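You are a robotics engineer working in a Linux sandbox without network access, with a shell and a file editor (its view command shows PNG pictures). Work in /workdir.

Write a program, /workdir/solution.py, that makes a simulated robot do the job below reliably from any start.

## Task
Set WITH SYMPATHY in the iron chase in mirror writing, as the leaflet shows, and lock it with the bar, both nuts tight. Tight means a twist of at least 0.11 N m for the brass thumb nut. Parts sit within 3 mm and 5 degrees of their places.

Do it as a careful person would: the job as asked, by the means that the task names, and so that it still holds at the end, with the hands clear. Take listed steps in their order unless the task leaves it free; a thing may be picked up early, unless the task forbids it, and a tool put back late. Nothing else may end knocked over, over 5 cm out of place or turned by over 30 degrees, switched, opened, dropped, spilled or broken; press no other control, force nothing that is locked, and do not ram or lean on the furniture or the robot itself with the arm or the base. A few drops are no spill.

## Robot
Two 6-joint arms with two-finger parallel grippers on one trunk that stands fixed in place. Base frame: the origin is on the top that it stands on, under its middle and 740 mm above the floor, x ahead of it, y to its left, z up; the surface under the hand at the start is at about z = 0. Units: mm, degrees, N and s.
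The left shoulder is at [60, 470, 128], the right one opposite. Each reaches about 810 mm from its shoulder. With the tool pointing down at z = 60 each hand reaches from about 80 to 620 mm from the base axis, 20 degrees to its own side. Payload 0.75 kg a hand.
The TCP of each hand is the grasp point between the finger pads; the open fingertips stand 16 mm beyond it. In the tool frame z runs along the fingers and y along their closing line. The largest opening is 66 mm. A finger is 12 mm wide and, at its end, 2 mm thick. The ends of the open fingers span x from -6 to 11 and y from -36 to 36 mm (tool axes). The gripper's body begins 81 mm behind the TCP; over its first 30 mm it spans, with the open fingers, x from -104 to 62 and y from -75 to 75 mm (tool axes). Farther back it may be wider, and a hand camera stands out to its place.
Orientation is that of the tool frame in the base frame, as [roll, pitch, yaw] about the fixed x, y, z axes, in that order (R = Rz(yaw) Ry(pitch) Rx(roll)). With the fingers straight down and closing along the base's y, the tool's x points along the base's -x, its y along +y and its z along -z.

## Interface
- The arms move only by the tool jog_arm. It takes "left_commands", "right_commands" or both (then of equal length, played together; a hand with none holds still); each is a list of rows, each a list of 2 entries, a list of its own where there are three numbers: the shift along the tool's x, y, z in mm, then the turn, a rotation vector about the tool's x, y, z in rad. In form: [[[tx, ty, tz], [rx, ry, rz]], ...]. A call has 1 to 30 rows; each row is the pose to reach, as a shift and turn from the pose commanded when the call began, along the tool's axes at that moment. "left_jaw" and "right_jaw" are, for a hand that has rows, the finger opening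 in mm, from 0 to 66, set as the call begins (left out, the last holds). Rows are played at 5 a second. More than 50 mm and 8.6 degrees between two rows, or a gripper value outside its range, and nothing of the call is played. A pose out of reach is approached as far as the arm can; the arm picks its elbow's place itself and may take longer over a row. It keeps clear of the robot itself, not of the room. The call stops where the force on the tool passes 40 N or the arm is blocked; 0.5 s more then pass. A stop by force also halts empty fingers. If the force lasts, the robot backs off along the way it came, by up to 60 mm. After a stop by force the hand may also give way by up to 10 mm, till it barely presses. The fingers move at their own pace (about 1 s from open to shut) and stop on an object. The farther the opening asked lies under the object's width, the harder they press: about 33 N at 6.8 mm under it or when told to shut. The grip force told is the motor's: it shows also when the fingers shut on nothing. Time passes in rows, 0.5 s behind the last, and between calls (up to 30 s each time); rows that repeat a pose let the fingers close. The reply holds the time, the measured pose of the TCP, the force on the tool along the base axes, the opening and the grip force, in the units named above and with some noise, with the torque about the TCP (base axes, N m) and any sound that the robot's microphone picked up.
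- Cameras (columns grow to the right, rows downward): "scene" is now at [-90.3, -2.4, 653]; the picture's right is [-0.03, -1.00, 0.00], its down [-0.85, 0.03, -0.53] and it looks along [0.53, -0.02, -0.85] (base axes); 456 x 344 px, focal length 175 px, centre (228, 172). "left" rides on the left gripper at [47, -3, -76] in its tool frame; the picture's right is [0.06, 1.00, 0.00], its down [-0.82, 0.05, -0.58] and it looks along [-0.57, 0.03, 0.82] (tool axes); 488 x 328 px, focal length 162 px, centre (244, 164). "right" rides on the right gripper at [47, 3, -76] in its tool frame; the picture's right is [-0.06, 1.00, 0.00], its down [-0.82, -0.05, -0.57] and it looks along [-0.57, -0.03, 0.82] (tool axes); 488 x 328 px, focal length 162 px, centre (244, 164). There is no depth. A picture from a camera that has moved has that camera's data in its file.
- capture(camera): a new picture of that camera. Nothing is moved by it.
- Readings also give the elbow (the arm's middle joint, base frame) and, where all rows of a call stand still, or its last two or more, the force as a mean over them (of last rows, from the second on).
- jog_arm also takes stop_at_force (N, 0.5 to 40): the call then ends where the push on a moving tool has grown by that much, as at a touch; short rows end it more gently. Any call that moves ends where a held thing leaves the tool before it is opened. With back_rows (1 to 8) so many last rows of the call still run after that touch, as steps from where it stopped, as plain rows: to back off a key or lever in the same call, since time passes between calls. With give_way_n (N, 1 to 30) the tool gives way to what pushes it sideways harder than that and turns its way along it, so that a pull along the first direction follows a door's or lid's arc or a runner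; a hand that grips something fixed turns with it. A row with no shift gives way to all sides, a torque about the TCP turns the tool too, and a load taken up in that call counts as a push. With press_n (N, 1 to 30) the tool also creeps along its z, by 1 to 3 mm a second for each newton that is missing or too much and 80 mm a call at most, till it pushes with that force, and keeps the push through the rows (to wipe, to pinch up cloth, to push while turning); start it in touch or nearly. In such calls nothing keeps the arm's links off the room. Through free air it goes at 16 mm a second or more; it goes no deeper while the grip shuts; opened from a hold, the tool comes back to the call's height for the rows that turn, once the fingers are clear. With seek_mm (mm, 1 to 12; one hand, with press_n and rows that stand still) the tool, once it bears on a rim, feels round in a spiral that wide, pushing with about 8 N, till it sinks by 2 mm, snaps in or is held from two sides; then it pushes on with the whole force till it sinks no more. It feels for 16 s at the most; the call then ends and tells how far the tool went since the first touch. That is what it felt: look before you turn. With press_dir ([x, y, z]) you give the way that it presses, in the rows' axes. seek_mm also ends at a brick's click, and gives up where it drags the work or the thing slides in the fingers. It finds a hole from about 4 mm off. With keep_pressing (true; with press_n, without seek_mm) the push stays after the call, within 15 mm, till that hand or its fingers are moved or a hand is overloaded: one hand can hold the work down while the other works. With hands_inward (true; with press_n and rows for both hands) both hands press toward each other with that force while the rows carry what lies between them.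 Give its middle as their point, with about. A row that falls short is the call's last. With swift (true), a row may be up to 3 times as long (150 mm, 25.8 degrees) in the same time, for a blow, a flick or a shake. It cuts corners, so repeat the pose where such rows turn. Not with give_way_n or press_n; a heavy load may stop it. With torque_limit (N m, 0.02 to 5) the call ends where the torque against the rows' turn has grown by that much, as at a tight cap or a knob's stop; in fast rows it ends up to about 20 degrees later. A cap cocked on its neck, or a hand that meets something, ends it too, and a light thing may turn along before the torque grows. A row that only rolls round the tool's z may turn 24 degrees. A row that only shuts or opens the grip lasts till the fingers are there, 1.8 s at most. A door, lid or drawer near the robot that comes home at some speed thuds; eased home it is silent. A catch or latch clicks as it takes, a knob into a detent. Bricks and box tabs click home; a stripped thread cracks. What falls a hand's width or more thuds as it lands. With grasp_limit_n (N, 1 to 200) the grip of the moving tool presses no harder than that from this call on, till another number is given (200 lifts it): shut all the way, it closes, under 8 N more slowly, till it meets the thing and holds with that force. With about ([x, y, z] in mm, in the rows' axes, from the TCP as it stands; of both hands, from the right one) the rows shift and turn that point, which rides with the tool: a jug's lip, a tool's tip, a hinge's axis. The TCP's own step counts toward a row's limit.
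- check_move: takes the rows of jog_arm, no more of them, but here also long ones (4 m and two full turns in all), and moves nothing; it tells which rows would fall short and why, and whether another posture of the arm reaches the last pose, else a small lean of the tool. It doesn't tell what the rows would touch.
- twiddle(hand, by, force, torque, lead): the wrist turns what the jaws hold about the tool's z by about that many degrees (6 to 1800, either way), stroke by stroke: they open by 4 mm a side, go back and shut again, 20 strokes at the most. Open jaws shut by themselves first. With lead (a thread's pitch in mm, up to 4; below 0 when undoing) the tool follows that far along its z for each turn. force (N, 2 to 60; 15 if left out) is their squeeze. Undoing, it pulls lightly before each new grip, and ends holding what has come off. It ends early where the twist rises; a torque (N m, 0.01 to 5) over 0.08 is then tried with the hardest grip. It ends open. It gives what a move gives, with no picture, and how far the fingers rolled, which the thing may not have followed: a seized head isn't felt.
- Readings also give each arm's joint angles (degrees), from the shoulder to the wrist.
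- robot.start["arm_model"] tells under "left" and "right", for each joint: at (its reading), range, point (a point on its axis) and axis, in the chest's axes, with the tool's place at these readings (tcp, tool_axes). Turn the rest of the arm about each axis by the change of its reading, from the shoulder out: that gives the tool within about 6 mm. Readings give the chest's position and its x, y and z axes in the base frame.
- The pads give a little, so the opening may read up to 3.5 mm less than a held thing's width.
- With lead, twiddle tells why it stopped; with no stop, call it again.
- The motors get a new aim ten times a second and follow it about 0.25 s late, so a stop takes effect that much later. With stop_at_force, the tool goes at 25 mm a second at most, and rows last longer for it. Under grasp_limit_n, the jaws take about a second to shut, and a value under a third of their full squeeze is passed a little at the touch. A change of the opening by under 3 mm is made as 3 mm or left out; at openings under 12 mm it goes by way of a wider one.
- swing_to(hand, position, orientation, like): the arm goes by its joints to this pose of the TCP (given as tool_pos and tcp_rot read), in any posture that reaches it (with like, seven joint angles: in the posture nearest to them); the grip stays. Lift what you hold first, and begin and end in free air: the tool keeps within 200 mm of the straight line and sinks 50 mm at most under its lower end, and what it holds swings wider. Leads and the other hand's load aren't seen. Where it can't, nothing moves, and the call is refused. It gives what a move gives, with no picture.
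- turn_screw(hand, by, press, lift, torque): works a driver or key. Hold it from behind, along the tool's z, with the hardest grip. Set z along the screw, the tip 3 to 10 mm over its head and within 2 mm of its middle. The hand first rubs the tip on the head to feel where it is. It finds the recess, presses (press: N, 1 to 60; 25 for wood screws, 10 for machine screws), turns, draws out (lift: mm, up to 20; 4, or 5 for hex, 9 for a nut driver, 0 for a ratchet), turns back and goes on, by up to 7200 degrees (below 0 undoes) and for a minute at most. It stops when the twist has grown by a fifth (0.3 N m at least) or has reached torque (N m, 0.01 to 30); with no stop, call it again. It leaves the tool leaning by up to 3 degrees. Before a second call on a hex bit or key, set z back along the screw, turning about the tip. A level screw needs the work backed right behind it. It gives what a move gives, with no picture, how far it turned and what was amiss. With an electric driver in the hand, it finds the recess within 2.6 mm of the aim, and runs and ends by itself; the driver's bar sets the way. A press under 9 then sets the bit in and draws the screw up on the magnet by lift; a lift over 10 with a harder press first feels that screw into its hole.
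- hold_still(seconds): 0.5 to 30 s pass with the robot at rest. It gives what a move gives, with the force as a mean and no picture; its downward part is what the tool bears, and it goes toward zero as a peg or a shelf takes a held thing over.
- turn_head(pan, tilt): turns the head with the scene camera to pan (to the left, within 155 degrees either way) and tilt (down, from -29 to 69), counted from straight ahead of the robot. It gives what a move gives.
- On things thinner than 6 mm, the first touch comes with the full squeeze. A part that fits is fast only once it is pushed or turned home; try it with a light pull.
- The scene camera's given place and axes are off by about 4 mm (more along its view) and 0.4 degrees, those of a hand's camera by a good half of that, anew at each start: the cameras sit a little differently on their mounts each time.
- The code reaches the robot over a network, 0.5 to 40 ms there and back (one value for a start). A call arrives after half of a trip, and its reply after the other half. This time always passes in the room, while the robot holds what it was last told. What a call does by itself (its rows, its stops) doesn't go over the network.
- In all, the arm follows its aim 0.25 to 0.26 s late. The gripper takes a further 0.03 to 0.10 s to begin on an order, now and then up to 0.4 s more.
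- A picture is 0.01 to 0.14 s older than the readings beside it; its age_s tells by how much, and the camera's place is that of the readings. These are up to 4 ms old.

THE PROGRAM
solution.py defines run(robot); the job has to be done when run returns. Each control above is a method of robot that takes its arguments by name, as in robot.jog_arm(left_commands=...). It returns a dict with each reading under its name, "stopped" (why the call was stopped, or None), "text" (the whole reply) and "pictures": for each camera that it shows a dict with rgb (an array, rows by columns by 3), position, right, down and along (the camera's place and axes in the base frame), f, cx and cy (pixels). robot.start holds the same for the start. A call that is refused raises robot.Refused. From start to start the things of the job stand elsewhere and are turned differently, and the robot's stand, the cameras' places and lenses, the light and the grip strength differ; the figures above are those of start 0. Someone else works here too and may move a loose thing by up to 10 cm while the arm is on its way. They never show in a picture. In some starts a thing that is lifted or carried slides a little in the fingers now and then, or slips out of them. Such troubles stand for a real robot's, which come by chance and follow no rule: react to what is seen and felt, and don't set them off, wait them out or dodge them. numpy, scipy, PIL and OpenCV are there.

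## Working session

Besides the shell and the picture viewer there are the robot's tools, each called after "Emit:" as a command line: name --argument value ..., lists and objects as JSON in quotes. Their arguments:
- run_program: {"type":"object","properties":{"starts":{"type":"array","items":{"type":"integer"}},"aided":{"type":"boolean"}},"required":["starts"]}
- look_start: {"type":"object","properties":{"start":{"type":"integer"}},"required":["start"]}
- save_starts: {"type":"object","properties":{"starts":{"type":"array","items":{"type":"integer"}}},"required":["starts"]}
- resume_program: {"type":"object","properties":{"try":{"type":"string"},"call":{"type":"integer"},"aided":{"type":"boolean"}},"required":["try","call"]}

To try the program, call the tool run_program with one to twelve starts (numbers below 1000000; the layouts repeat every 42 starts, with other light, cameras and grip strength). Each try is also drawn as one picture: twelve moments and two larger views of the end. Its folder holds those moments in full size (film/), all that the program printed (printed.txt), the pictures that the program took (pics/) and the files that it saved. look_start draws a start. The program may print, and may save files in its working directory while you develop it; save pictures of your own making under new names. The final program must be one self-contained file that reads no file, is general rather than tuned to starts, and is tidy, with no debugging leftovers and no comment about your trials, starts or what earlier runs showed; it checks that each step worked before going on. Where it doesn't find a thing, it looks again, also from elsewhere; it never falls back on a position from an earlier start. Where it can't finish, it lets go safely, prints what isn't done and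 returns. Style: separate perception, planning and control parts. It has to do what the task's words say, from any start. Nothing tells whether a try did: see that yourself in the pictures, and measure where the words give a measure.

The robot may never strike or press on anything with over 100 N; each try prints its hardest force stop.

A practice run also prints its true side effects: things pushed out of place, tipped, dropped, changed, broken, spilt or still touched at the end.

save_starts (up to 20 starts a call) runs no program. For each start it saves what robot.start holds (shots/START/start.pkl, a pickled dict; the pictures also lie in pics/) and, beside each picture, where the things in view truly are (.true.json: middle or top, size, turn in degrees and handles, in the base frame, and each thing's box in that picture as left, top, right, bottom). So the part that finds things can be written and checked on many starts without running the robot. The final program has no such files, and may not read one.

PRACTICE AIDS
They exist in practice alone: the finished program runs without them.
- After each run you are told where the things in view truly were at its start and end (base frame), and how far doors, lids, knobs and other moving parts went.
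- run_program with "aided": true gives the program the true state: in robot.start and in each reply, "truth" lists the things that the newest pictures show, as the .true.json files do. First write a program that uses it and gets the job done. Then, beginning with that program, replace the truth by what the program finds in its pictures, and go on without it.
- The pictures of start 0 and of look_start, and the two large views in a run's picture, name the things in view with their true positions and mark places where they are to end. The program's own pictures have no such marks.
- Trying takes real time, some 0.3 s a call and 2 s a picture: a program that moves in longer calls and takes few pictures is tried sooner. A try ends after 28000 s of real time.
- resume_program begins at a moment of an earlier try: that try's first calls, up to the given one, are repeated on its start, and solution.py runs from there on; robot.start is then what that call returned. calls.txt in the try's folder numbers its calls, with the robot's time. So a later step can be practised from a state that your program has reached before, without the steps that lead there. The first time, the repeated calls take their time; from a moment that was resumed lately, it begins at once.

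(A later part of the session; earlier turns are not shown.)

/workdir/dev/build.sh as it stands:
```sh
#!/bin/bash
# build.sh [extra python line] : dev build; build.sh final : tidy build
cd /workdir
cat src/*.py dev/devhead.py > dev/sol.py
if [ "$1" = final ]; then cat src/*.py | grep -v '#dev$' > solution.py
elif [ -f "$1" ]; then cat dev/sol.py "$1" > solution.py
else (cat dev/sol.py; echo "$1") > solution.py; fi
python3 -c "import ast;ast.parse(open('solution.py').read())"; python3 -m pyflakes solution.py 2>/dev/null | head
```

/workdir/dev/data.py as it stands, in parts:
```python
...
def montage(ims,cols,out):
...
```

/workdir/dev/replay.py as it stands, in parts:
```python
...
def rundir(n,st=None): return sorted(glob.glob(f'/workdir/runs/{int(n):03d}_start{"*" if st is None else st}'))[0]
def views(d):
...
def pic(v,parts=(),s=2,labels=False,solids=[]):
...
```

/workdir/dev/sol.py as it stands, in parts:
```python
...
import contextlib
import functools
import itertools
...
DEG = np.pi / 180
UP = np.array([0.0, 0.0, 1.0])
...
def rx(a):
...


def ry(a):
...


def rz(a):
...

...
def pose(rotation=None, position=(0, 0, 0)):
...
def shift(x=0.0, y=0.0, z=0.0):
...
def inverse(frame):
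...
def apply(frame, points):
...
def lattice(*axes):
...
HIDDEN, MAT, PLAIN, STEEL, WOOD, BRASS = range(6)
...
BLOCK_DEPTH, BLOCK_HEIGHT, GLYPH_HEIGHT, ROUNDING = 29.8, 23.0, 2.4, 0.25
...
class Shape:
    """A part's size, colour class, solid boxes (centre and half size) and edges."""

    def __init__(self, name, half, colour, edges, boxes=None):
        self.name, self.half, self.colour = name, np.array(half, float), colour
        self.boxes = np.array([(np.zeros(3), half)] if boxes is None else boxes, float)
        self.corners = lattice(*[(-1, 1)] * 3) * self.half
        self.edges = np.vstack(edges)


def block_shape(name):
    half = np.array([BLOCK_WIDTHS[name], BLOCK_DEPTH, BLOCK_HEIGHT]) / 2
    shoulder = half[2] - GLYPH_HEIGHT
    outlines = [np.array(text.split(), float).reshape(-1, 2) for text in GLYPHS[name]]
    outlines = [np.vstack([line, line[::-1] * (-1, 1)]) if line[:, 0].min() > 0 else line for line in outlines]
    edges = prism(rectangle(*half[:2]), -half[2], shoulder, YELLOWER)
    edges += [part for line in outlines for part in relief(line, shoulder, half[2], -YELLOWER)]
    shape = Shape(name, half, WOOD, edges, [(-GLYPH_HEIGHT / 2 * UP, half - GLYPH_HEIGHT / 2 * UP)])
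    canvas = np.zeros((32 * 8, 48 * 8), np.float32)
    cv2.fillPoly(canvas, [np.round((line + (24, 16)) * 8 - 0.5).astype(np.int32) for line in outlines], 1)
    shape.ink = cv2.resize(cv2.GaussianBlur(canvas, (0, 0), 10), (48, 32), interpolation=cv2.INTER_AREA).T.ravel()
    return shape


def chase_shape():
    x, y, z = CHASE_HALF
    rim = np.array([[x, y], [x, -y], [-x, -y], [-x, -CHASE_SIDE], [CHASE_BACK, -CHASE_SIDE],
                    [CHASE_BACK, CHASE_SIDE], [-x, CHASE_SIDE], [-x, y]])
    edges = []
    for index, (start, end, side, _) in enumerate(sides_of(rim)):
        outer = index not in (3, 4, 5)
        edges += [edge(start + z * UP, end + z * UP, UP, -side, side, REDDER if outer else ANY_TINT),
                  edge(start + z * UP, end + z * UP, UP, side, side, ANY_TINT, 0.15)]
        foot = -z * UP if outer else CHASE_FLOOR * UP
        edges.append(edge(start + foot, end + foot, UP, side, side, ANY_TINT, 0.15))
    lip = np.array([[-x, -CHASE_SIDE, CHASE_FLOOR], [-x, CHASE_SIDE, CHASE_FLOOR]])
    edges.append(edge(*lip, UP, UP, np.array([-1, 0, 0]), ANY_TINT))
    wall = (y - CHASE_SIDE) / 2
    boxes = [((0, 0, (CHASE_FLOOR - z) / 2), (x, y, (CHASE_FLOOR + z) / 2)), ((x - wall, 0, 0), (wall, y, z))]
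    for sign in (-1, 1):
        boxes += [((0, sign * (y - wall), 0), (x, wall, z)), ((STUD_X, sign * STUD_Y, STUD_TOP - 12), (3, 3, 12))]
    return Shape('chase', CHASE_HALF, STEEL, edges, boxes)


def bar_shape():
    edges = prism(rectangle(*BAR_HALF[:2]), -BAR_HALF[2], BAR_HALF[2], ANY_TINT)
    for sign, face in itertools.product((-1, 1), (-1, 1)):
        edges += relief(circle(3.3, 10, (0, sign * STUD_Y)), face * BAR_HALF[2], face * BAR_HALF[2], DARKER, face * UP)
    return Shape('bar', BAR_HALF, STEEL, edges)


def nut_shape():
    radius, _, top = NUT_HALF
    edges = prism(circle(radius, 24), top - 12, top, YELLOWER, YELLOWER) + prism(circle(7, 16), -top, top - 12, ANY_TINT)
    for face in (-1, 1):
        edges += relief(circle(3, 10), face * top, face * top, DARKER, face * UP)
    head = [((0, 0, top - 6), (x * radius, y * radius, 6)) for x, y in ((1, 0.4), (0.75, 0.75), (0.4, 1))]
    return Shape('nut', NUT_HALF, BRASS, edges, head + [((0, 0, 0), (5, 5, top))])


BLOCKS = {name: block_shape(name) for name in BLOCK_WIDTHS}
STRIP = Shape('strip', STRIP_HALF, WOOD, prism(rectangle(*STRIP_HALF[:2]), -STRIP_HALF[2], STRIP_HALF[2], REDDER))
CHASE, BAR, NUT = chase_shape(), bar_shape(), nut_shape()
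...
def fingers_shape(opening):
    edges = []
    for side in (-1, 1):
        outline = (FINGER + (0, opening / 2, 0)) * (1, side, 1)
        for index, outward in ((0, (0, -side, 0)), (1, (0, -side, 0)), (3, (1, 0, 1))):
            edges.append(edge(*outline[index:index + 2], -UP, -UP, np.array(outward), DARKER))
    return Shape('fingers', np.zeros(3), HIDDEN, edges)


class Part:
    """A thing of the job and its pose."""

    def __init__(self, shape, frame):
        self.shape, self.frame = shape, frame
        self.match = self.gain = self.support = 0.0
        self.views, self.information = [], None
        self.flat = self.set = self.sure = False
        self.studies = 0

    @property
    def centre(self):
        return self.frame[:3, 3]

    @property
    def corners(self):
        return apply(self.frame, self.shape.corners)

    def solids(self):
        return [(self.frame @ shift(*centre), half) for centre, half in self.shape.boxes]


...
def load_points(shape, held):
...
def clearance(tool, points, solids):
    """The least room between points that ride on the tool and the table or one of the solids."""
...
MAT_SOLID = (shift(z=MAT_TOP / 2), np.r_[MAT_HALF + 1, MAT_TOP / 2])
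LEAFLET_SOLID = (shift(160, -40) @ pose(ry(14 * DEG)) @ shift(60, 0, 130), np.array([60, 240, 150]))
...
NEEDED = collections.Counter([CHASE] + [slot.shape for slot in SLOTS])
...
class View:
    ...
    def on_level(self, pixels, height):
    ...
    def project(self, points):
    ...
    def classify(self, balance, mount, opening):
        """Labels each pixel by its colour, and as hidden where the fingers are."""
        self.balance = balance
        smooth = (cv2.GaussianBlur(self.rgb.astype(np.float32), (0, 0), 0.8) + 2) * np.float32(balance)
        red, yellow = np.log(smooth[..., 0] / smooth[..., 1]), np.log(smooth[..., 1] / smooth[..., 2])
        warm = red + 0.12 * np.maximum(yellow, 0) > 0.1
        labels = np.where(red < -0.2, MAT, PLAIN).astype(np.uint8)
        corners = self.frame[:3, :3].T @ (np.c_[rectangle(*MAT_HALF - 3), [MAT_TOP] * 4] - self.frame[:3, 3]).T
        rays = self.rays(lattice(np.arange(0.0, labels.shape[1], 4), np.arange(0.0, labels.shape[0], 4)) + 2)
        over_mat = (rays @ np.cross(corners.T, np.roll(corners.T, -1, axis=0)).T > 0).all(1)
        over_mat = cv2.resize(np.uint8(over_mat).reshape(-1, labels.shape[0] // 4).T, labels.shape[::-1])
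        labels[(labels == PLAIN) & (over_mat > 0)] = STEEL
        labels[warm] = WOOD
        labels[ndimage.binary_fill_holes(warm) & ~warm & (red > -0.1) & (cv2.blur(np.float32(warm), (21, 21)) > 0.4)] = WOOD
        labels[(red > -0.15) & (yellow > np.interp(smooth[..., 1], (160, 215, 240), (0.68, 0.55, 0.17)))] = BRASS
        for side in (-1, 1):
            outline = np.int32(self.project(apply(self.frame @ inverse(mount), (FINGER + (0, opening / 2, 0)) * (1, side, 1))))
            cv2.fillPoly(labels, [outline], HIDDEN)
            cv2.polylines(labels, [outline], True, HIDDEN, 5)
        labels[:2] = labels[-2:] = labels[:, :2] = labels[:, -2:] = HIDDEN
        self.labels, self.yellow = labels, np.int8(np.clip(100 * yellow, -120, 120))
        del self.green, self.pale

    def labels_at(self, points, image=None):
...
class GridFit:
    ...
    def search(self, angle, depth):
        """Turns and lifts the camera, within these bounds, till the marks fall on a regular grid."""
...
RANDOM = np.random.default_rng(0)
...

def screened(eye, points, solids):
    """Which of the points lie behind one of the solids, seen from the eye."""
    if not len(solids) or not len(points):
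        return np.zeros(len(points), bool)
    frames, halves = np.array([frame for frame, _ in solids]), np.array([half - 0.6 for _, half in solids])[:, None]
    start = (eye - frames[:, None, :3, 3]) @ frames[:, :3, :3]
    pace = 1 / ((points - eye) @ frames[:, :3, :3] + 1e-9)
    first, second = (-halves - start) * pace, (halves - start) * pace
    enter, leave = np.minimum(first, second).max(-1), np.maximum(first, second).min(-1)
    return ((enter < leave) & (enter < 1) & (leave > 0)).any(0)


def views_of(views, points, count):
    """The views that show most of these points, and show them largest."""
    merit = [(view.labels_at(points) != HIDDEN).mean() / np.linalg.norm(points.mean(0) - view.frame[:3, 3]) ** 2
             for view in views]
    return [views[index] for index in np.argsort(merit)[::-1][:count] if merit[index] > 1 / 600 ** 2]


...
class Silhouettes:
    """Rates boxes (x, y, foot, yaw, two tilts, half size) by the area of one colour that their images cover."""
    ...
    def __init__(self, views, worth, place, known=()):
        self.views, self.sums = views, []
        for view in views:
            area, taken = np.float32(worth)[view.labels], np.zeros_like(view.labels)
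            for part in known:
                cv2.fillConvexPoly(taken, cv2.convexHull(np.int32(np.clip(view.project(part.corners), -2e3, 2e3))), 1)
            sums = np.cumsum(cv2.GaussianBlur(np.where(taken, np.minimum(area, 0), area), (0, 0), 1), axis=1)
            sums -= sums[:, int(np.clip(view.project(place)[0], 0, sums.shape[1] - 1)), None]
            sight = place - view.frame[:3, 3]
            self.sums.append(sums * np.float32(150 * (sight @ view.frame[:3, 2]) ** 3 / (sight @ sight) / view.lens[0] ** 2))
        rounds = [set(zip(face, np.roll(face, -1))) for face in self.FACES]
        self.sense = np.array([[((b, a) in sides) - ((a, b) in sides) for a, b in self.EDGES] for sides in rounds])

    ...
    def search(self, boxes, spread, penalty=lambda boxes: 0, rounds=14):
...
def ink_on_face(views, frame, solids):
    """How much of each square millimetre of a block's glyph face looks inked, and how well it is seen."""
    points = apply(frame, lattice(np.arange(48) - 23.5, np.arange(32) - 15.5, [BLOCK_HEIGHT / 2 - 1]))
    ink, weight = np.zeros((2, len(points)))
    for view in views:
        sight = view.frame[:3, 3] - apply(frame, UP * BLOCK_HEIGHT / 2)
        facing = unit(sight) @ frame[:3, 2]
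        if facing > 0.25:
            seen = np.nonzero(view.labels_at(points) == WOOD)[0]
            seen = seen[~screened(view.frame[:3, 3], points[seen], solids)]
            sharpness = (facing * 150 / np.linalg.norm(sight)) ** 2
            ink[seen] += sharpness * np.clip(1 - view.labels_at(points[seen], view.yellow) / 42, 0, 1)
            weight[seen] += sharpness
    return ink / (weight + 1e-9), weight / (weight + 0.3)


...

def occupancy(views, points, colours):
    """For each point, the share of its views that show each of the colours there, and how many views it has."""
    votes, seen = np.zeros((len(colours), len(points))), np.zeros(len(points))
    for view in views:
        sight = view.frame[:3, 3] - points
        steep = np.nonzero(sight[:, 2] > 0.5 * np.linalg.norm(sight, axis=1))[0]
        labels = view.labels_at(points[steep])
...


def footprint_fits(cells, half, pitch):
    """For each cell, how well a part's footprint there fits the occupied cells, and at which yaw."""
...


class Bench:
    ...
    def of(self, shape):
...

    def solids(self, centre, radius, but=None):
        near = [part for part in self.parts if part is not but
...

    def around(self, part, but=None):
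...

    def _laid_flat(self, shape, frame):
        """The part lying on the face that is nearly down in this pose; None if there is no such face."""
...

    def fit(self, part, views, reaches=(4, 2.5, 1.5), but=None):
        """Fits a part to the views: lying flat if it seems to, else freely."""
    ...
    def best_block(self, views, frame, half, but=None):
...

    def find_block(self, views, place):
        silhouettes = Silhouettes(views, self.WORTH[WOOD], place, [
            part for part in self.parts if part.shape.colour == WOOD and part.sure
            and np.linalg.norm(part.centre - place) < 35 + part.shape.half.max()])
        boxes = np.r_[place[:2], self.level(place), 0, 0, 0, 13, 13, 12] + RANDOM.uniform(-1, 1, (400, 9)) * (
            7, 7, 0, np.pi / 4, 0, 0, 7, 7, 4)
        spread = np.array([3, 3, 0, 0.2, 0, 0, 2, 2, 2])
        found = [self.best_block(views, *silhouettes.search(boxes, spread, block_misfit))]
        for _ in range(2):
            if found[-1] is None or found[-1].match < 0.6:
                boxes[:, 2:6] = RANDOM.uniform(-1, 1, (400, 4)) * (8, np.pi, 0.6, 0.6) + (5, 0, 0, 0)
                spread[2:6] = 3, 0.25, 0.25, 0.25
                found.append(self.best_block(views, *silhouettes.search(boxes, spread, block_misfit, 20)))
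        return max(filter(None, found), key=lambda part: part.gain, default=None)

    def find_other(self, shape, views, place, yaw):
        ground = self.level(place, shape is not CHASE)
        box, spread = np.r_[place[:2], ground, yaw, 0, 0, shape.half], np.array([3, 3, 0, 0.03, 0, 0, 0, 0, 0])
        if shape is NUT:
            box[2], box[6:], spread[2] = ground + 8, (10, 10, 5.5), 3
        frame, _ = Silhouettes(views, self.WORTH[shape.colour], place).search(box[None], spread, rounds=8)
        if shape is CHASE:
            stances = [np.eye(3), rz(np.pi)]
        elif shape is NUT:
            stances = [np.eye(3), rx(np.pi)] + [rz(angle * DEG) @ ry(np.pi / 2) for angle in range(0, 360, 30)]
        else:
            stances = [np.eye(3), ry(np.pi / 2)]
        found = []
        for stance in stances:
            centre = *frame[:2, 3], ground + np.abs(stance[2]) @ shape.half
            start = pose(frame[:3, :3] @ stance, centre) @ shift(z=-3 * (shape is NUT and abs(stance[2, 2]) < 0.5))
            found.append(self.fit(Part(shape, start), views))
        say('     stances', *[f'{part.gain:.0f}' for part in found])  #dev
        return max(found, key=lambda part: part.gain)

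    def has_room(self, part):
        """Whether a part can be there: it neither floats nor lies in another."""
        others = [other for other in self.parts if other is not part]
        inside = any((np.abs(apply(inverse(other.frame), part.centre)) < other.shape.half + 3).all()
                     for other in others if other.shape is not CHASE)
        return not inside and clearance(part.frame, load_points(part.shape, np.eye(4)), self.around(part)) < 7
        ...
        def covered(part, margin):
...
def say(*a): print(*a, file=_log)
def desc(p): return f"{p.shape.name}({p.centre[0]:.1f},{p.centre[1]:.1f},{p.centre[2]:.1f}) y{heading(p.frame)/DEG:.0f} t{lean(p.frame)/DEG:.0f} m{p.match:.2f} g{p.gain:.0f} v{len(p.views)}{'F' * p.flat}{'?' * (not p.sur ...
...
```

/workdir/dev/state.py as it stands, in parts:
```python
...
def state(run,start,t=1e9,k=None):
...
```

View /workdir/tmp/o.png

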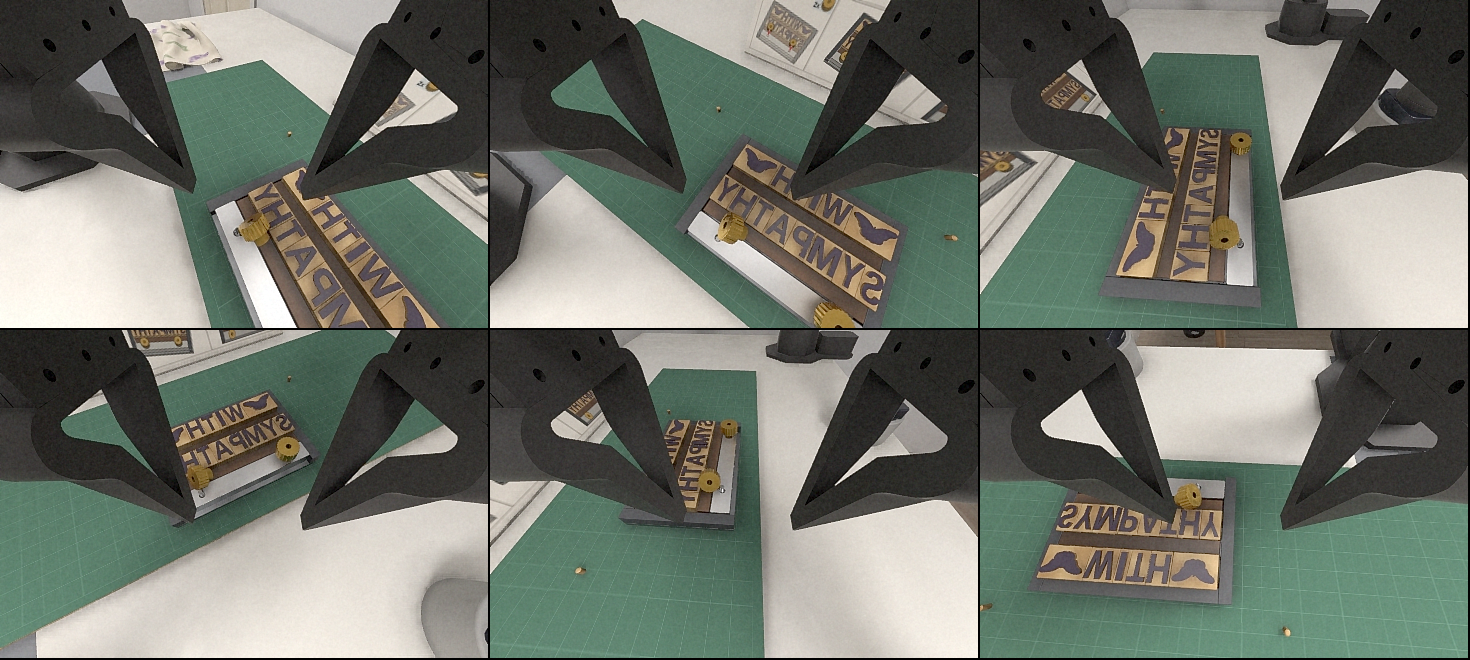

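```bash
cd /workdir; cp -r src tmp/src_030; cat dev/ed.py; cat > tmp/e2.py <<'E'
import sys; sys.path.insert(0,'/workdir/dev')
from state import *
from sol import *
def ray_hits(eye, rays, solids):
    frames, halves = np.array([frame for frame, _ in solids]), np.array([half for _, half in solids])[:, None]
    start = (eye - frames[:, None, :3, 3]) @ frames[:, :3, :3]
    pace = 1 / (rays @ frames[:, :3, :3] + 1e-9)
    first, second = (-halves - start) * pace, (halves - start) * pace
    enter, leave = np.minimum(first, second).max(-1), np.maximum(first, second).min(-1)
    return np.where((enter < leave) & (leave > 0), enter, np.inf)
def render(view, parts):
    region=np.zeros_like(view.labels); eye=view.frame[:3,3]
    cv2.fillConvexPoly(region, cv2.convexHull(np.int32(np.clip(view.project(np.vstack([p.corners for p in parts])), -2e3, 2e3))), 1)
    rows,cols=np.nonzero(region*(view.labels!=HIDDEN))
    rays=view.rays(np.c_[cols,rows]+.5)@view.frame[:3,:3].T
    near=np.full(len(rays),np.inf); tone=np.zeros(len(rays),np.uint8)
    for p in parts:
        r=ray_hits(eye,rays,p.solids()).min(0); f=r<near; near[f]=r[f]
        loc=apply(inverse(p.frame),eye+rays[f]*r[f,None])
        if p.shape.name in BLOCKS:
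            top=loc[:,2]>9
            g=apply(inverse(p.frame),view.on_level(np.c_[cols,rows][f]+.5,p.centre[2]+10.5))
            ink=p.shape.ink.reshape(48,32)[np.clip(g[:,0]+24,0,47).astype(int),np.clip(g[:,1]+16,0,31).astype(int)]
            tone[f]=np.where(top,np.where(ink>.8,2,np.where(ink<.1,1,9)),3)
        else:
            top=np.abs(loc[:,2]-p.shape.half[2])<.01 if p.shape is not CHASE else (np.abs(loc[:,2]-p.shape.half[2])<.01)|(np.abs(loc[:,2]+3)<.01)
            tone[f]={STRIP:4,CHASE:5,BAR:7,NUT:10}[p.shape]+(~top)*(p.shape in (CHASE,BAR))
    out=np.zeros_like(region); out[rows,cols]=tone
    return out
N={1:'wood',2:'ink',3:'side',4:'strip',5:'chase',6:'chside',7:'bar',8:'barside'}
for start in map(int,sys.argv[1:]):
    sc,st=state(30,start); b=sc.bench
    V=views(rundir(30,start))[-3:]
    for v in V:
        T=render(v,[p for p in b.parts if p.set or p.shape is CHASE]); g=v.rgb[...,1]
        s=f'{start} mat{np.median(g[v.labels==MAT]):.0f} '
        for k,n in N.items():
            m=cv2.erode(np.uint8(T==k),np.ones((3,3) if k>2 else (1,1),np.uint8))>0
            if m.sum()>20: s+=f"{n} {np.int32(np.percentile(v.yellow[m] if k<5 else g[m],[5,50,95]))} "
        print(s)
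E
dev/build.sh; python3 tmp/e2.py 113 114 115 116 117 118 119
```

```text
def sub(f,a,b):
    import glob
    f=glob.glob(f'/workdir/src/{f}*')[0]; s=open(f).read(); assert s.count(a)==1,(f,s.count(a),a); open(f,'w').write(s.replace(a,b))
def cut(f,a,b,new):
    import glob
    f=glob.glob(f'/workdir/src/{f}*')[0]; s=open(f).read(); assert s.count(a)==1,(f,s.count(a),a); i=s.index(a); j=s.index(b,i+1) if b else len(s); open(f,'w').write(s[:i]+new+s[j:])
113 mat105 wood [24 36 44] ink [-21 -11  15] side [41 50 59] strip [10 16 30] chase [ 46  70 105] chside [ 38 212 235] bar [ 59 254 255] 
113 mat102 wood [26 38 45] ink [-25 -10  18] strip [14 24 35] chase [59 82 93] chside [116 123 127] bar [ 90 127 239] barside [12 23 40] 
113 mat107 wood [20 34 40] ink [-17  -9   6] side [38 49 56] strip [ 7 14 24] chase [ 54  83 103] bar [ 71 149 255] barside [ 5 14 39] 
114 mat103 wood [23 33 44] ink [-24  -9  16] strip [ 9 17 39] chase [ 53  95 112] chside [ 38 134 146] bar [ 51 157 243] barside [ 9 17 33] 
114 mat107 wood [24 33 41] ink [-24  -8  12] strip [ 8 14 29] chase [ 56  88 101] chside [235 244 251] bar [ 99 226 252] 
114 mat104 wood [26 36 44] ink [-21 -13  10] side [37 49 59] strip [ 9 12 35] chase [ 52  78 220] chside [ 41  96 221] bar [ 65 249 255] 
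115 mat75 wood [29 38 45] ink [-26 -15   5] strip [ 8 17 32] chase [27 50 79] chside [ 18 165 175] bar [ 97 167 231] barside [ 2  7 11] 
115 mat74 wood [25 35 42] ink [-22 -12   2] side [45 57 66] strip [12 17 28] chase [36 54 64] bar [ 97 147 183] barside [ 4 12 27] 
115 mat93 wood [28 37 44] ink [-22 -14   0] side [35 46 56] strip [ 9 12 33] chase [ 47  70 206] chside [ 41 128 222] bar [ 60 251 255] 
116 mat86 wood [12 35 45] ink [-20  -9  21] side [20 34 46] strip [ 9 20 38] chase [54 71 82] chside [31 37 95] bar [ 49 123 130] barside [12 20 28] 
116 mat73 wood [25 37 44] ink [-18  -8  16] side [41 50 64] strip [ 9 16 36] chase [ 38  51 119] chside [ 11 109 122] bar [ 96 170 205] 
116 mat88 wood [11 33 41] ink [-17 -10  19] side [31 33 37] strip [ 5 15 32] chase [46 59 69] chside [ 27  56 126] bar [ 62 148 187] barside [38 50 62] 
117 mat84 wood [14 35 48] ink [-21 -10  20] side [26 37 53] strip [ 8 29 51] chase [50 68 80] chside [ 26  37 101] bar [ 46 121 128] barside [11 25 44] 
117 mat70 wood [26 38 48] ink [-22 -12  11] side [43 58 73] strip [13 20 42] chase [ 36  48 106] chside [  8 108 131] bar [ 93 159 194] 
117 mat66 wood [17 35 46] ink [-19 -11  17] side [31 33 37] strip [ 7 16 32] chase [32 43 52] chside [ 13  33 106] bar [ 49 117 178] barside [ 7 19 36] 
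118 mat74 wood [29 38 45] ink [-31 -17   6] strip [12 19 27] chase [32 53 75] chside [92 95 98] bar [ 24 108 204] barside [ 2  7 12] 
118 mat68 wood [28 38 46] ink [-28 -16   7] side [44 52 63] strip [11 19 32] chase [25 43 69] chside [ 14 139 151] bar [ 83 141 216] barside [ 1  9 25] 
118 mat77 wood [25 37 44] ink [-22 -11  13] side [42 49 55] strip [ 9 15 32] chase [33 52 86] chside [ 33 191 218] bar [ 50 204 254] 
119 mat86 wood [26 38 45] ink [-21 -13   8] side [39 54 70] strip [12 18 30] chase [ 46  62 120] chside [  9  87 125] bar [ 84 171 202] 
119 mat80 wood [23 36 43] ink [-23 -10  15] side [36 41 46] strip [ 8 15 28] chase [43 54 75] chside [ 19 116 122] bar [ 90 165 217] 
119 mat78 wood [20 34 43] ink [-17  -8  15] side [25 29 38] strip [ 6 14 33] chase [46 55 78] bar [ 83 117 126] 
```

```bash
cd /workdir; cat > tmp/p1.py <<'E'
import sys; sys.path.insert(0,'/workdir/dev'); from ed import *
sub('20','''    """A part's size, colour class, solid boxes (centre and half size) and edges."""

    def __init__(self, name, half, colour, edges, boxes=None):
        self.name, self.half, self.colour = name, np.array(half, float), colour
''','''    """A part's size, colour class, tone within that class (0 is dark), edges and solid boxes (centre and half size)."""

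    def __init__(self, name, half, colour, tone, edges, boxes=None):
        self.name, self.half, self.colour, self.tone = name, np.array(half, float), colour, tone
''')
sub('20',"Shape(name, half, WOOD, edges,","Shape(name, half, WOOD, 0.95, edges,")
sub('20',"CHASE_HALF, STEEL, edges,","CHASE_HALF, STEEL, 0, edges,")
sub('20',"BAR_HALF, STEEL, edges)","BAR_HALF, STEEL, 1, edges)")
sub('20',"NUT_HALF, BRASS, edges,","NUT_HALF, BRASS, 1, edges,")
sub('20',"STRIP_HALF, WOOD, prism","STRIP_HALF, WOOD, 0.38, prism")
sub('20',"np.zeros(3), HIDDEN, edges)","np.zeros(3), HIDDEN, 0, edges)")
sub('30','''        self.labels, self.yellow = labels, np.int8(np.clip(100 * yellow, -120, 120))
        del self.green, self.pale
''','''        shine = np.log(smooth[..., 1] / np.median(np.r_[smooth[labels == MAT][::9, 1], 80]))
        self.labels, self.tones = labels, np.float16(np.clip(np.where(labels == STEEL, shine / 0.5, yellow / 0.42), 0, 1))
        self.scenery = self.green = self.pale = None

    def outline(self, part):
        """The pixels within the outline of a part's corners."""
        hull = cv2.convexHull(np.int32(np.clip(self.project(part.corners), -2e3, 2e3)))
        return cv2.fillConvexPoly(np.zeros_like(self.labels), hull, 1) > 0
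''')
sub('30','"""Labels each pixel by its colour, and as hidden where the fingers are."""','"""Gives each pixel a colour class and a tone; it is hidden where the fingers are."""')
cut('40','def screened(','def views_of','''def ray_hits(eye, rays, solids, margin=0.0):
    """How far along each of the rays it enters each of the solids; infinite where it misses."""
    frames, halves = np.array([frame for frame, _ in solids]), np.array([half - margin for _, half in solids])[:, None]
    start = (eye - frames[:, None, :3, 3]) @ frames[:, :3, :3]
    pace = 1 / (rays @ frames[:, :3, :3] + 1e-9)
    first, second = (-halves - start) * pace, (halves - start) * pace
    enter, leave = np.minimum(first, second).max(-1), np.maximum(first, second).min(-1)
    return np.where((enter < leave) & (leave > 0), enter, np.inf)


def screened(eye, points, solids):
    """Which of the points lie behind one of the solids, seen from the eye."""
    if not len(solids) or not len(points):
        return np.zeros(len(points), bool)
    return (ray_hits(eye, points - eye, solids, 0.6) < 1).any(0)


def scenery(view, parts):
    """The colour class and the tone that each pixel would have if there were only these upright parts."""
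    depths, colours = np.full(view.labels.shape, np.inf), np.zeros_like(view.labels)
    tones = np.zeros(view.labels.shape, np.float32)
    for part in parts:
        pixels = np.argwhere(view.outline(part).T)
        depth = ray_hits(view.frame[:3, 3], view.rays(pixels + 0.5) @ view.frame[:3, :3].T, part.solids()).min(0)
        front = depth < depths[pixels[:, 1], pixels[:, 0]]
        at = pixels[front, 1], pixels[front, 0]
        depths[at], colours[at], tones[at] = depth[front], part.shape.colour, part.shape.tone
        if part.shape.name in BLOCKS:
            face = apply(inverse(part.frame), view.on_level(pixels[front] + 0.5, part.centre[2] + BLOCK_HEIGHT / 2 - 1))
            tones[at] *= 1 - part.shape.ink[np.int32(np.clip(face[:, :2] + (24, 16), 0, (47, 31))) @ (32, 1)]
    return colours, tones


def foreground(view, parts, shape):
    """A copy of a view without these parts: they count as hidden where they look like the shape, else as mat."""
    colours, tones = view.scenery = view.scenery or scenery(view, parts)
    known = (view.labels == shape.colour) & ndimage.maximum_filter(colours == shape.colour, 5)
    known &= (view.tones > ndimage.minimum_filter(tones, 3) - 0.35) & (view.tones < ndimage.maximum_filter(tones, 3) + 0.35)
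    result = copy.copy(view)
    result.labels = np.where(known, np.where(np.abs(view.tones - shape.tone) < 0.4, HIDDEN, MAT), view.labels)
    return result


''')
sub('10','import functools','import copy\nimport functools')
sub('40','''            area, taken = np.float32(worth)[view.labels], np.zeros_like(view.labels)
            for part in known:
                cv2.fillConvexPoly(taken, cv2.convexHull(np.int32(np.clip(view.project(part.corners), -2e3, 2e3))), 1)
''','''            area, taken = np.float32(worth)[view.labels], np.any([view.outline(part) for part in known], 0)
''')
sub('40',"np.clip(1 - view.labels_at(points[seen], view.yellow) / 42, 0, 1)","(1 - view.labels_at(points[seen], view.tones))")
E
python3 tmp/p1.py; dev/build.sh; cat > tmp/e3.py <<'E'
import sys; sys.path.insert(0,'/workdir/dev')
from state import *
from sol import *
sc,st=state(30,124); b=sc.bench
V=[v for v in views(rundir(30,124)) if 973<=v.clock<=990]
P=[p for p in b.parts if p.set or p.shape is CHASE]
ims=[]
for v in V[1:3]:
    t=time.time(); f=[foreground(v,[p for p in P if p is not st.filled[9] and p is not st.filled[16]],s) for s in (BLOCKS['M'],BAR,NUT)]; print(time.time()-t)
    ims+=[pic(x,s=2,labels=True)[200:,200:800] for x in f]
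montage(ims,3,'/workdir/tmp/o.png')
E
python3 tmp/e3.py
```

```text
0.05538034439086914
0.04433870315551758
```

View /workdir/tmp/o.png

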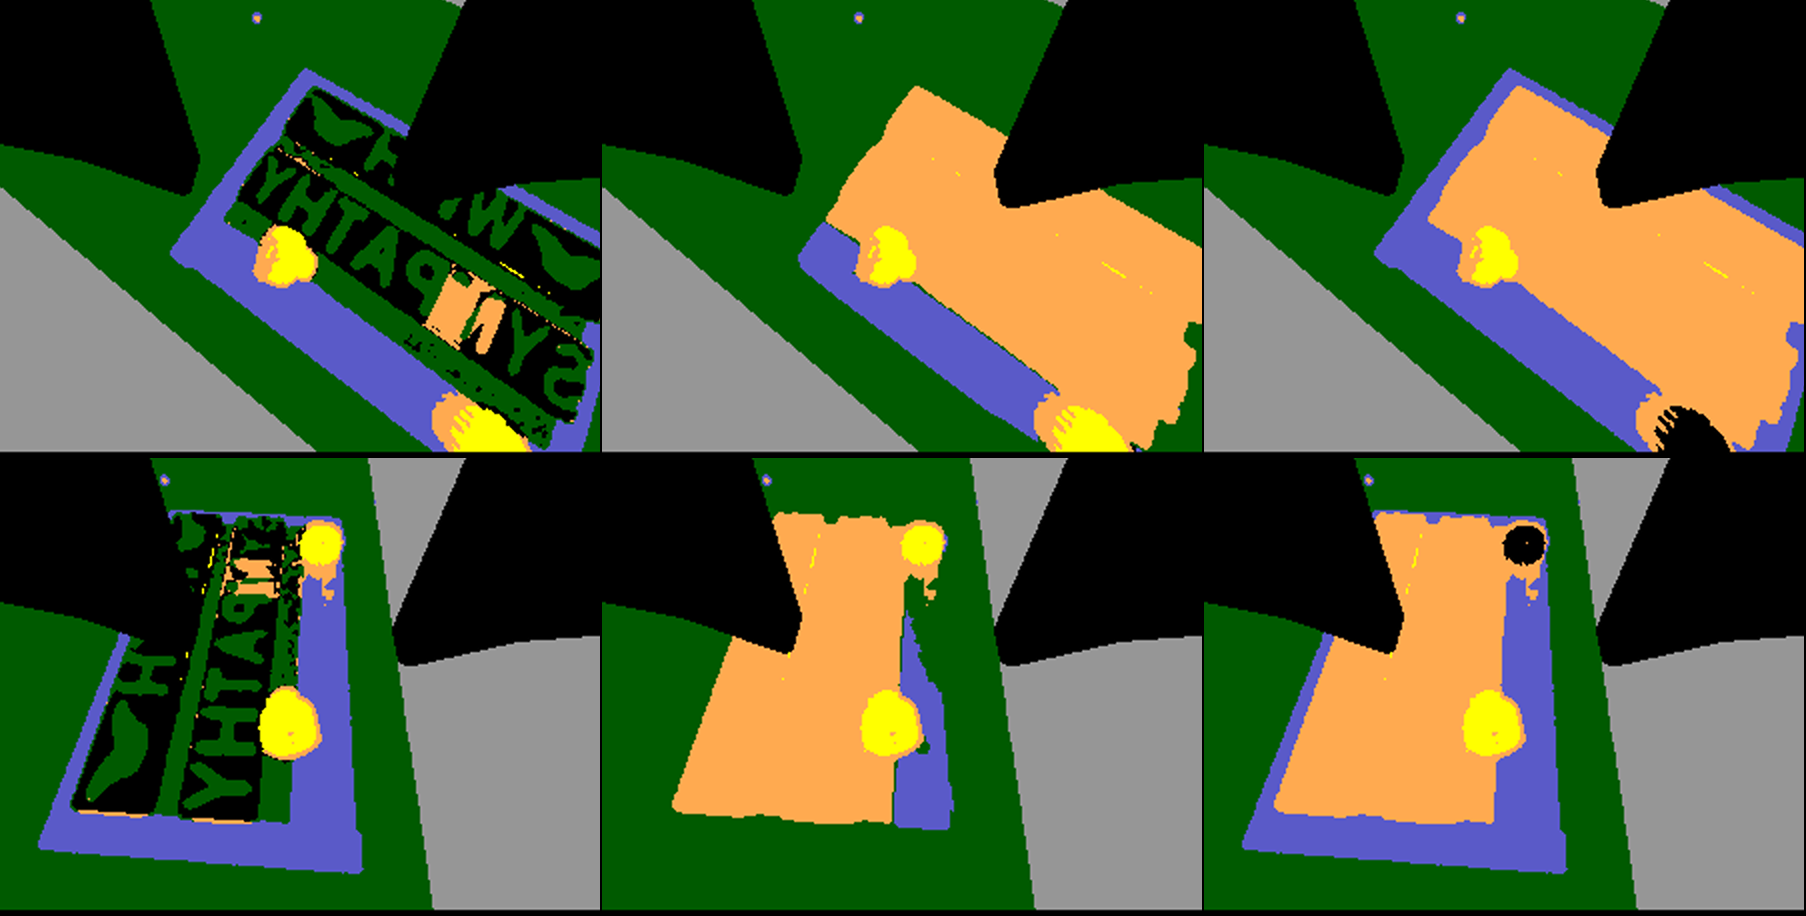

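```bash
cd /workdir; cat dev/e_disc.py; cat > tmp/p2.py <<'E'
import sys; sys.path.insert(0,'/workdir/dev'); from ed import *
cut('40','def occupancy(','def footprint_fits','''def occupancy(views, points, colour):
    """How surely each point lies in something of a colour, by the views that look down on it."""
    votes, seen = np.zeros((2, len(points)))
    for view in views:
        sight = view.frame[:3, 3] - points
        steep = np.nonzero(sight[:, 2] > 0.5 * np.linalg.norm(sight, axis=1))[0]
        labels = view.labels_at(points[steep])
        seen[steep] += labels != HIDDEN
        votes[steep] += labels == colour
    return np.maximum(2 * votes - seen, 0) / np.maximum(seen, 2)


''')
sub('40','''    def solids(self, centre, radius, but=None):''','''    @property
    def forme(self):
        """The chase and what is set in it."""
        return [part for part in self.parts if part.set or part.shape is CHASE]

    def solids(self, centre, radius, but=None):''')
sub('40','''    def _laid_flat(self''','''    def supports(self, place, radius):
        """The heights of the faces round a place on which a part may lie."""
        eye, rays = np.r_[place[:2], 2000], lattice(*[np.linspace(-radius, radius, 7)] * 2, [-2000])
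        hits = ray_hits(eye, rays, [MAT_SOLID] + [solid for part in self.forme for solid in part.solids()])
        return np.unique(np.round(2000 * np.maximum(1 - hits.min(0), 0)))

    def foregrounds(self, views, shape):
        return [foreground(view, self.forme, shape) for view in views] if self.forme else views

    def _laid_flat(self''')
cut('40','    def find_block(self',None,'''    def find_block(self, views, place):
        """Finds a block near a place: first lying level, then leaning anyhow."""
        silhouettes = Silhouettes(self.foregrounds(views, BLOCKS['W']), self.WORTH[WOOD], place, [
            part for part in self.parts if part.shape.colour == WOOD and part.sure and not part.set
            and np.linalg.norm(part.centre - place) < 35 + part.shape.half.max()])
        boxes = np.r_[place[:2], 0, 0, 0, 0, 13, 13, 12] + RANDOM.uniform(-1, 1, (400, 9)) * (7, 7, 0, 0.8, 0, 0, 7, 7, 4)
        supports, spread = self.supports(place, 10), np.array([3, 3, 0, 0.2, 0, 0, 2, 2, 2])
        boxes[:, 2] = RANDOM.choice(supports, 400)
        found = [self.best_block(views, *silhouettes.search(boxes, spread, block_misfit))]
        for _ in range(2):
            if found[-1] is None or found[-1].match < 0.6:
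                boxes[:, 2] = RANDOM.uniform(supports[0] - 3, supports[-1] + 3, 400)
                boxes[:, 3:6] = RANDOM.uniform(-1, 1, (400, 3)) * (np.pi, 0.6, 0.6)
                spread[2:6] = 3, 0.25, 0.25, 0.25
                found.append(self.best_block(views, *silhouettes.search(boxes, spread, block_misfit, 20)))
        return max(filter(None, found), key=lambda part: part.gain, default=None)

    def find_other(self, shape, views, place, yaw):
        """Finds a part that isn't a block, in the same way. Of a nut, the outline of its head is looked for."""
        silhouettes = Silhouettes(self.foregrounds(views, shape), self.WORTH[shape.colour], place)
        half, lift = ((10, 10, 5.5), 9) if shape is NUT else (shape.half, 0)
        boxes = np.array([np.r_[place[:2], foot + lift, yaw, 0, 0, half] for foot in self.supports(place, max(half))])
        leaning = {CHASE: [], NUT: [rz(a) @ ry(b) for a, b in lattice(range(0, 360, 30), (45, 90, 135)) * DEG]}.get(
            shape, [ry(angle * DEG) for angle in range(0, 180, 30)])
        level = [np.eye(3), {CHASE: rz(np.pi), NUT: rx(np.pi)}.get(shape, ry(np.pi / 2))]
        found = []
        for stances, spread in ((level, (3, 3, lift / 3, 0.03, 0, 0)), (level + leaning, (4, 4, 5, 0.05, 0.08, 0.08))):
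            if not found or leaning and max(part.match for part in found) < 0.72:
                frame, _ = silhouettes.search(boxes, np.r_[spread, 0, 0, 0])
                found += [self.fit(Part(shape, frame @ pose(stance) @ shift(z=-lift / 2)), views) for stance in stances]
        say('     stances', *[f'{part.gain:.0f}' for part in found])  #dev
        return max(found, key=lambda part: part.gain)

    def has_room(self, part):
        """Whether a part can be there: it neither floats nor lies in another."""
        others = [other for other in self.parts if other is not part]
        inside = any((np.abs(apply(inverse(other.frame), part.centre)) < other.shape.half + 3).all()
                     for other in others if other.shape is not CHASE)
        return not inside and clearance(part.frame, load_points(part.shape, np.eye(4)), self.around(part)) < 7

    def _occupied(self, views, places, shape):
        """How surely something like a shape, and not yet known, stands at each of the places."""
        views, ground = self.foregrounds(views, shape), places + self.level(places, False)[:, None] * UP
        cells = np.max([occupancy(views, ground + height * UP, shape.colour) for height in (5, 12, 19)], 0)
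        for chase in self.of(CHASE):
            over = covered(places, chase, 10)
            for height in (26, 33, 40):
                cells[over] = np.maximum(cells[over], occupancy(views, ground[over] + height * UP, shape.colour))
        cells[(np.abs(apply(inverse(LEAFLET_SOLID[0]), places + 12 * UP)) < LEAFLET_SOLID[1]).all(1)] = 0
        for part in set(self.parts) - set(self.forme):
            cells[covered(places, part, 5)] = 0
        return np.float32(cells)

    def discover(self, views, low, high):
        """Adds the parts that the views show between two corners and that aren't known yet."""
        axes = [np.arange(a, b, self.PITCH) for a, b in zip(low, high)]
        places = lattice(*axes, [0.0])
        for shape in (CHASE, BAR, NUT, STRIP, None):
            cells = self._occupied(views, places, shape or BLOCKS['W']).reshape(len(axes[0]), -1)
            fits, yaws = map(np.ravel, footprint_fits(cells, shape.half if shape else np.ones(3) * 8, self.PITCH))
            for _ in range(6 if shape else 30):
                index = fits.argmax()
                if fits[index] < 0.35 or shape and len(self.of(shape)) >= NEEDED[shape]:
                    break
                place = places[index] + (self.level(places[index], False) + 12) * UP
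                outline = apply(pose(rz(yaws[index]), place), (shape or NUT).corners)
                chosen = views_of(views, np.vstack([outline, place]), 7)
                part = chosen and (self.find_other(shape, chosen, place, yaws[index]) if shape
                                   else self.find_block(chosen, place))
                say('   seed', shape and shape.name, place, f'{fits[index]:.2f}', part and desc(part))  #dev
                fits[np.linalg.norm(places - places[index], axis=1) < (30 if shape else 12)] = 0
                if part and part.match > 0.35 and self.has_room(part):
                    self.parts.append(part)
                    fits[covered(places, part, 7)] = 0
''')
sub('40','''def footprint_fits(''','''def covered(places, part, margin):
    """Which of the places on the table lie under a part, or within a margin of it."""
    return (np.abs(apply(inverse(part.frame), places + part.centre[2] * UP)) < part.shape.half + margin).all(1)


def footprint_fits(''')
E
cp dev/sol.py tmp/sol_old.py; python3 tmp/p2.py; dev/build.sh; cat > tmp/e3.py <<'E'
import sys; sys.path.insert(0,'/workdir/dev')
from state import *
from sol import *
sc,st=state(30,124); b=sc.bench
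V=[v for v in views(rundir(30,124)) if 973<=v.clock<=980]
t=time.time();b.discover(V,np.array([-160,-120]),np.array([60,120])); print(time.time()-t)
for start in range(113,124):
    sc,st=state(30,start); b=sc.bench
    VV=views(rundir(30,start)); V=VV[-3:]
    b.parts=[p for p in b.parts if p.set or p.shape is CHASE]
    print(start,len(b.parts)); sys.stdout.flush()
    b.discover(V,np.array([-160,-120]),np.array([60,120]))
E
DEVLOG=/dev/stdout python3 -u tmp/e3.py | cat
```

```text
import sys,time; sys.path.insert(0,'/workdir/dev')
from data import *
cv2.setNumThreads(1)
def key(t): return 'butterfly' if 'butter' in t['name'] else t['name'].split()[1].upper() if 'letter' in t['name'] else t['name'].split()[-1]

def compare(n,B,T,dt,verbose=False):
    left=list(B.parts); bad=[]
    for t in T:
        p=min(left,key=lambda p:np.linalg.norm(p.centre[:2]-t['centre'][:2])); d=np.linalg.norm(p.centre[:2]-t['centre'][:2])
        td=f"{key(t)}{t['centre']} y{t['yaw']} t{t['tilt']}"
        if d>8: bad.append('MISSED '+td); continue
        left.remove(p); per=180 if key(t) in ('I','strip') else 360
        dy=(heading(p.frame)/DEG-t['yaw']-(90 if key(t) in('chase','strip') else 0)+per/2)%per-per/2
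        if p.shape.name!=key(t) or d>2 or abs(lean(p.frame)/DEG-t['tilt'])>4 or (abs(dy)>4 and t['tilt']<10): bad.append(f"{td} -> {desc(p)}")
    print(n,f'{dt:.1f}s',len(B.parts),'min m %.2f'%min(p.match for p in B.parts),'| extra:','; '.join(desc(p) for p in left))
    for b in bad: print('     ',b)
if __name__=='__main__':
  for n in [int(a) for a in sys.argv[1:] if a.isdigit()] or scene(None):
    V,T,yc=scene(n); B=Bench(); t0=time.time()
    if 'all' not in sys.argv: V=[v for v in V if v.kind=='survey']
    B.discover(V,(-225,-480),(205,480))
    compare(n,B,T,time.time()-t0)
     stances 10 22 10 15 9 18 18 9 12 14 7 -3 18 25 71 5 28 -4 1 9 2 12 11 19 14 18 12 12 15 5 8 1 5 17 4 2 27 9 13 20
   seed nut [-76.  48.  23.] 0.55 nut(-74.7,45.7,42.7) y-81 t63 m0.73 g71 v4
   seed None [-88. -48.  23.] 0.71 I(-89.5,-53.7,32.2) y-136 t90 m0.57 g8 v3F?
   seed None [-88. -60.  23.] 0.45 I(-91.5,-56.9,33.1) y-4 t145 m0.51 g5 v3?
1.6893584728240967
113 19
     stances 47 9
   seed nut [-96.  52.  23.] 0.65 nut(-91.2,54.8,41.8) y-2 t2 m0.75 g47 v2
   seed None [-56.  32.  23.] 0.37 I(-65.6,20.8,58.8) y-2 t123 m0.21 g-10 v3?
114 19
     stances 87 33
   seed nut [-96.  56.  23.] 0.79 nut(-90.5,54.4,42.6) y-6 t0 m0.83 g87 v3
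   seed None [-24. -64.  23.] 0.72 S(-26.5,-54.8,37.8) y-179 t160 m0.35 g-6 v3?
   seed None [-24. -76.  23.] 0.63 S(-25.4,-59.2,31.4) y-178 t175 m0.37 g-1 v3?
   seed None [-24. -52.  23.] 0.61 S(-26.5,-53.1,38.8) y180 t156 m0.34 g-7 v3?
   seed None [-24. -40.  23.] 0.58 S(-26.5,-53.5,38.3) y-0 t157 m0.34 g-7 v3?
   seed None [-24. -28.  23.] 0.53 S(-26.7,-50.6,37.9) y-179 t158 m0.33 g-6 v3?
115 19
     stances 62 9
   seed nut [-92.  60.  23.] 0.78 nut(-89.7,54.7,43.4) y6 t1 m0.84 g62 v3
   seed None [-28.  76.  23.] 0.62 I(-22.2,67.4,22.6) y-158 t169 m0.39 g1 v3?
   seed None [-28.  64.  23.] 0.56 I(-24.9,70.6,37.0) y121 t115 m0.37 g-1 v3?
116 19
     stances 66 28
   seed nut [-96.  60.  23.] 0.75 nut(-90.6,56.0,42.0) y3 t1 m0.84 g66 v3
   seed None [-88. -48.  23.] 0.52 I(-91.2,-54.5,32.2) y-87 t90 m0.45 g2 v3F?
   seed None [-60. -80.  23.] 0.44 I(-60.9,-74.3,22.5) y-0 t91 m0.55 g10 v3?
117 19
     stances 66 33
   seed nut [-92.  60.  23.] 0.77 nut(-90.3,55.5,42.2) y-5 t1 m0.86 g66 v3
   seed None [-28.  20.  23.] 0.64 S(-27.5,16.6,32.0) y3 t132 m0.40 g1 v3?
   seed None [-28.   8.  23.] 0.58 I(-21.7,13.8,40.9) y179 t175 m0.39 g0 v3?
   seed None [-28.  32.  23.] 0.43 I(-21.7,17.8,42.1) y-6 t179 m0.33 g-7 v3?
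   seed None [-88. -48.  23.] 0.41 I(-87.1,-58.2,32.2) y1 t90 m0.52 g3 v3F?
118 19
     stances 68 29
   seed nut [-96.  60.  23.] 0.77 nut(-90.1,55.5,41.6) y8 t1 m0.80 g68 v3
   seed None [-28. -52.  23.] 0.35 I(-26.6,-48.7,43.7) y58 t115 m0.25 g-10 v3?
119 19
     stances 47 17
   seed nut [-96.  60.  23.] 0.88 nut(-89.9,54.5,43.1) y1 t1 m0.82 g47 v2
   seed None [-88. -52.  23.] 0.73 I(-90.5,-50.7,32.2) y86 t90 m0.56 g7 v3F?
   seed None [-88. -40.  23.] 0.39 I(-88.1,-50.8,32.2) y86 t90 m0.48 g5 v3F?
   seed None [-100.  -52.   23.] 0.38 I(-94.1,-54.3,28.8) y-97 t0 m0.63 g7 v3F?
120 19
     stances 74 38
   seed nut [-100.   64.   23.] 0.92 nut(-90.1,54.5,42.6) y-0 t1 m0.79 g74 v3
   seed None [-28.  76.  23.] 0.67 S(-26.1,61.7,28.8) y180 t180 m0.36 g-2 v3F?
   seed None [-28.  64.  23.] 0.60 S(-27.7,55.1,41.5) y0 t135 m0.33 g-7 v3?
   seed None [-28.  52.  23.] 0.56 I(-30.4,46.9,49.8) y0 t177 m0.38 g-1 v3?
121 19
     stances 20 -18 25 -18 -16 -30 -30 -13 -24 -33 -12 -35 -30 -1 -34 -24 -13 -20 -18 -14 -19 -25 -18 -13 -29 -21 -25 -22 -26 -33 -33 -18 -34 -25 -12 -31 -24 -10 -25 -20
   seed nut [-116.   32.   23.] 0.54 nut(-114.2,32.2,40.5) y6 t4 m0.51 g25 v3?
   seed None [-28. -72.  23.] 0.51 I(-30.3,-69.9,24.8) y-168 t13 m0.37 g-1 v3?
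   seed None [-32. -52.  23.] 0.47 I(-31.9,-44.8,31.5) y-170 t90 m0.25 g-10 v3?
   seed None [-28. -84.  23.] 0.45 I(-30.7,-67.1,25.2) y-167 t14 m0.37 g-2 v3?
   seed None [-36. -40.  23.] 0.41 S(-34.9,-40.2,32.2) y-168 t90 m0.29 g-9 v3F?
   seed None [-36. -24.  23.] 0.36 I(-33.3,-36.8,46.2) y-153 t102 m0.30 g-11 v3?
122 19
     stances 77 36
   seed nut [-104.   60.   23.] 0.89 nut(-90.2,55.6,42.3) y1 t1 m0.91 g77 v2
   seed None [-84. -56.  23.] 0.55 I(-90.2,-53.7,29.1) y-124 t103 m0.47 g3 v3?
   seed None [-72.  24.  23.] 0.44 I(-68.8,21.9,33.9) y-177 t154 m0.31 g-5 v3?
   seed None [-72.  12.  23.] 0.40 I(-69.0,19.5,38.2) y179 t146 m0.33 g-4 v3?
123 19
     stances 56 21
   seed nut [-96.  60.  23.] 0.85 nut(-89.5,54.2,42.1) y-0 t2 m0.88 g56 v3
   seed None [-84. -52.  23.] 0.49 I(-89.6,-53.1,32.2) y62 t90 m0.45 g2 v3F?
```

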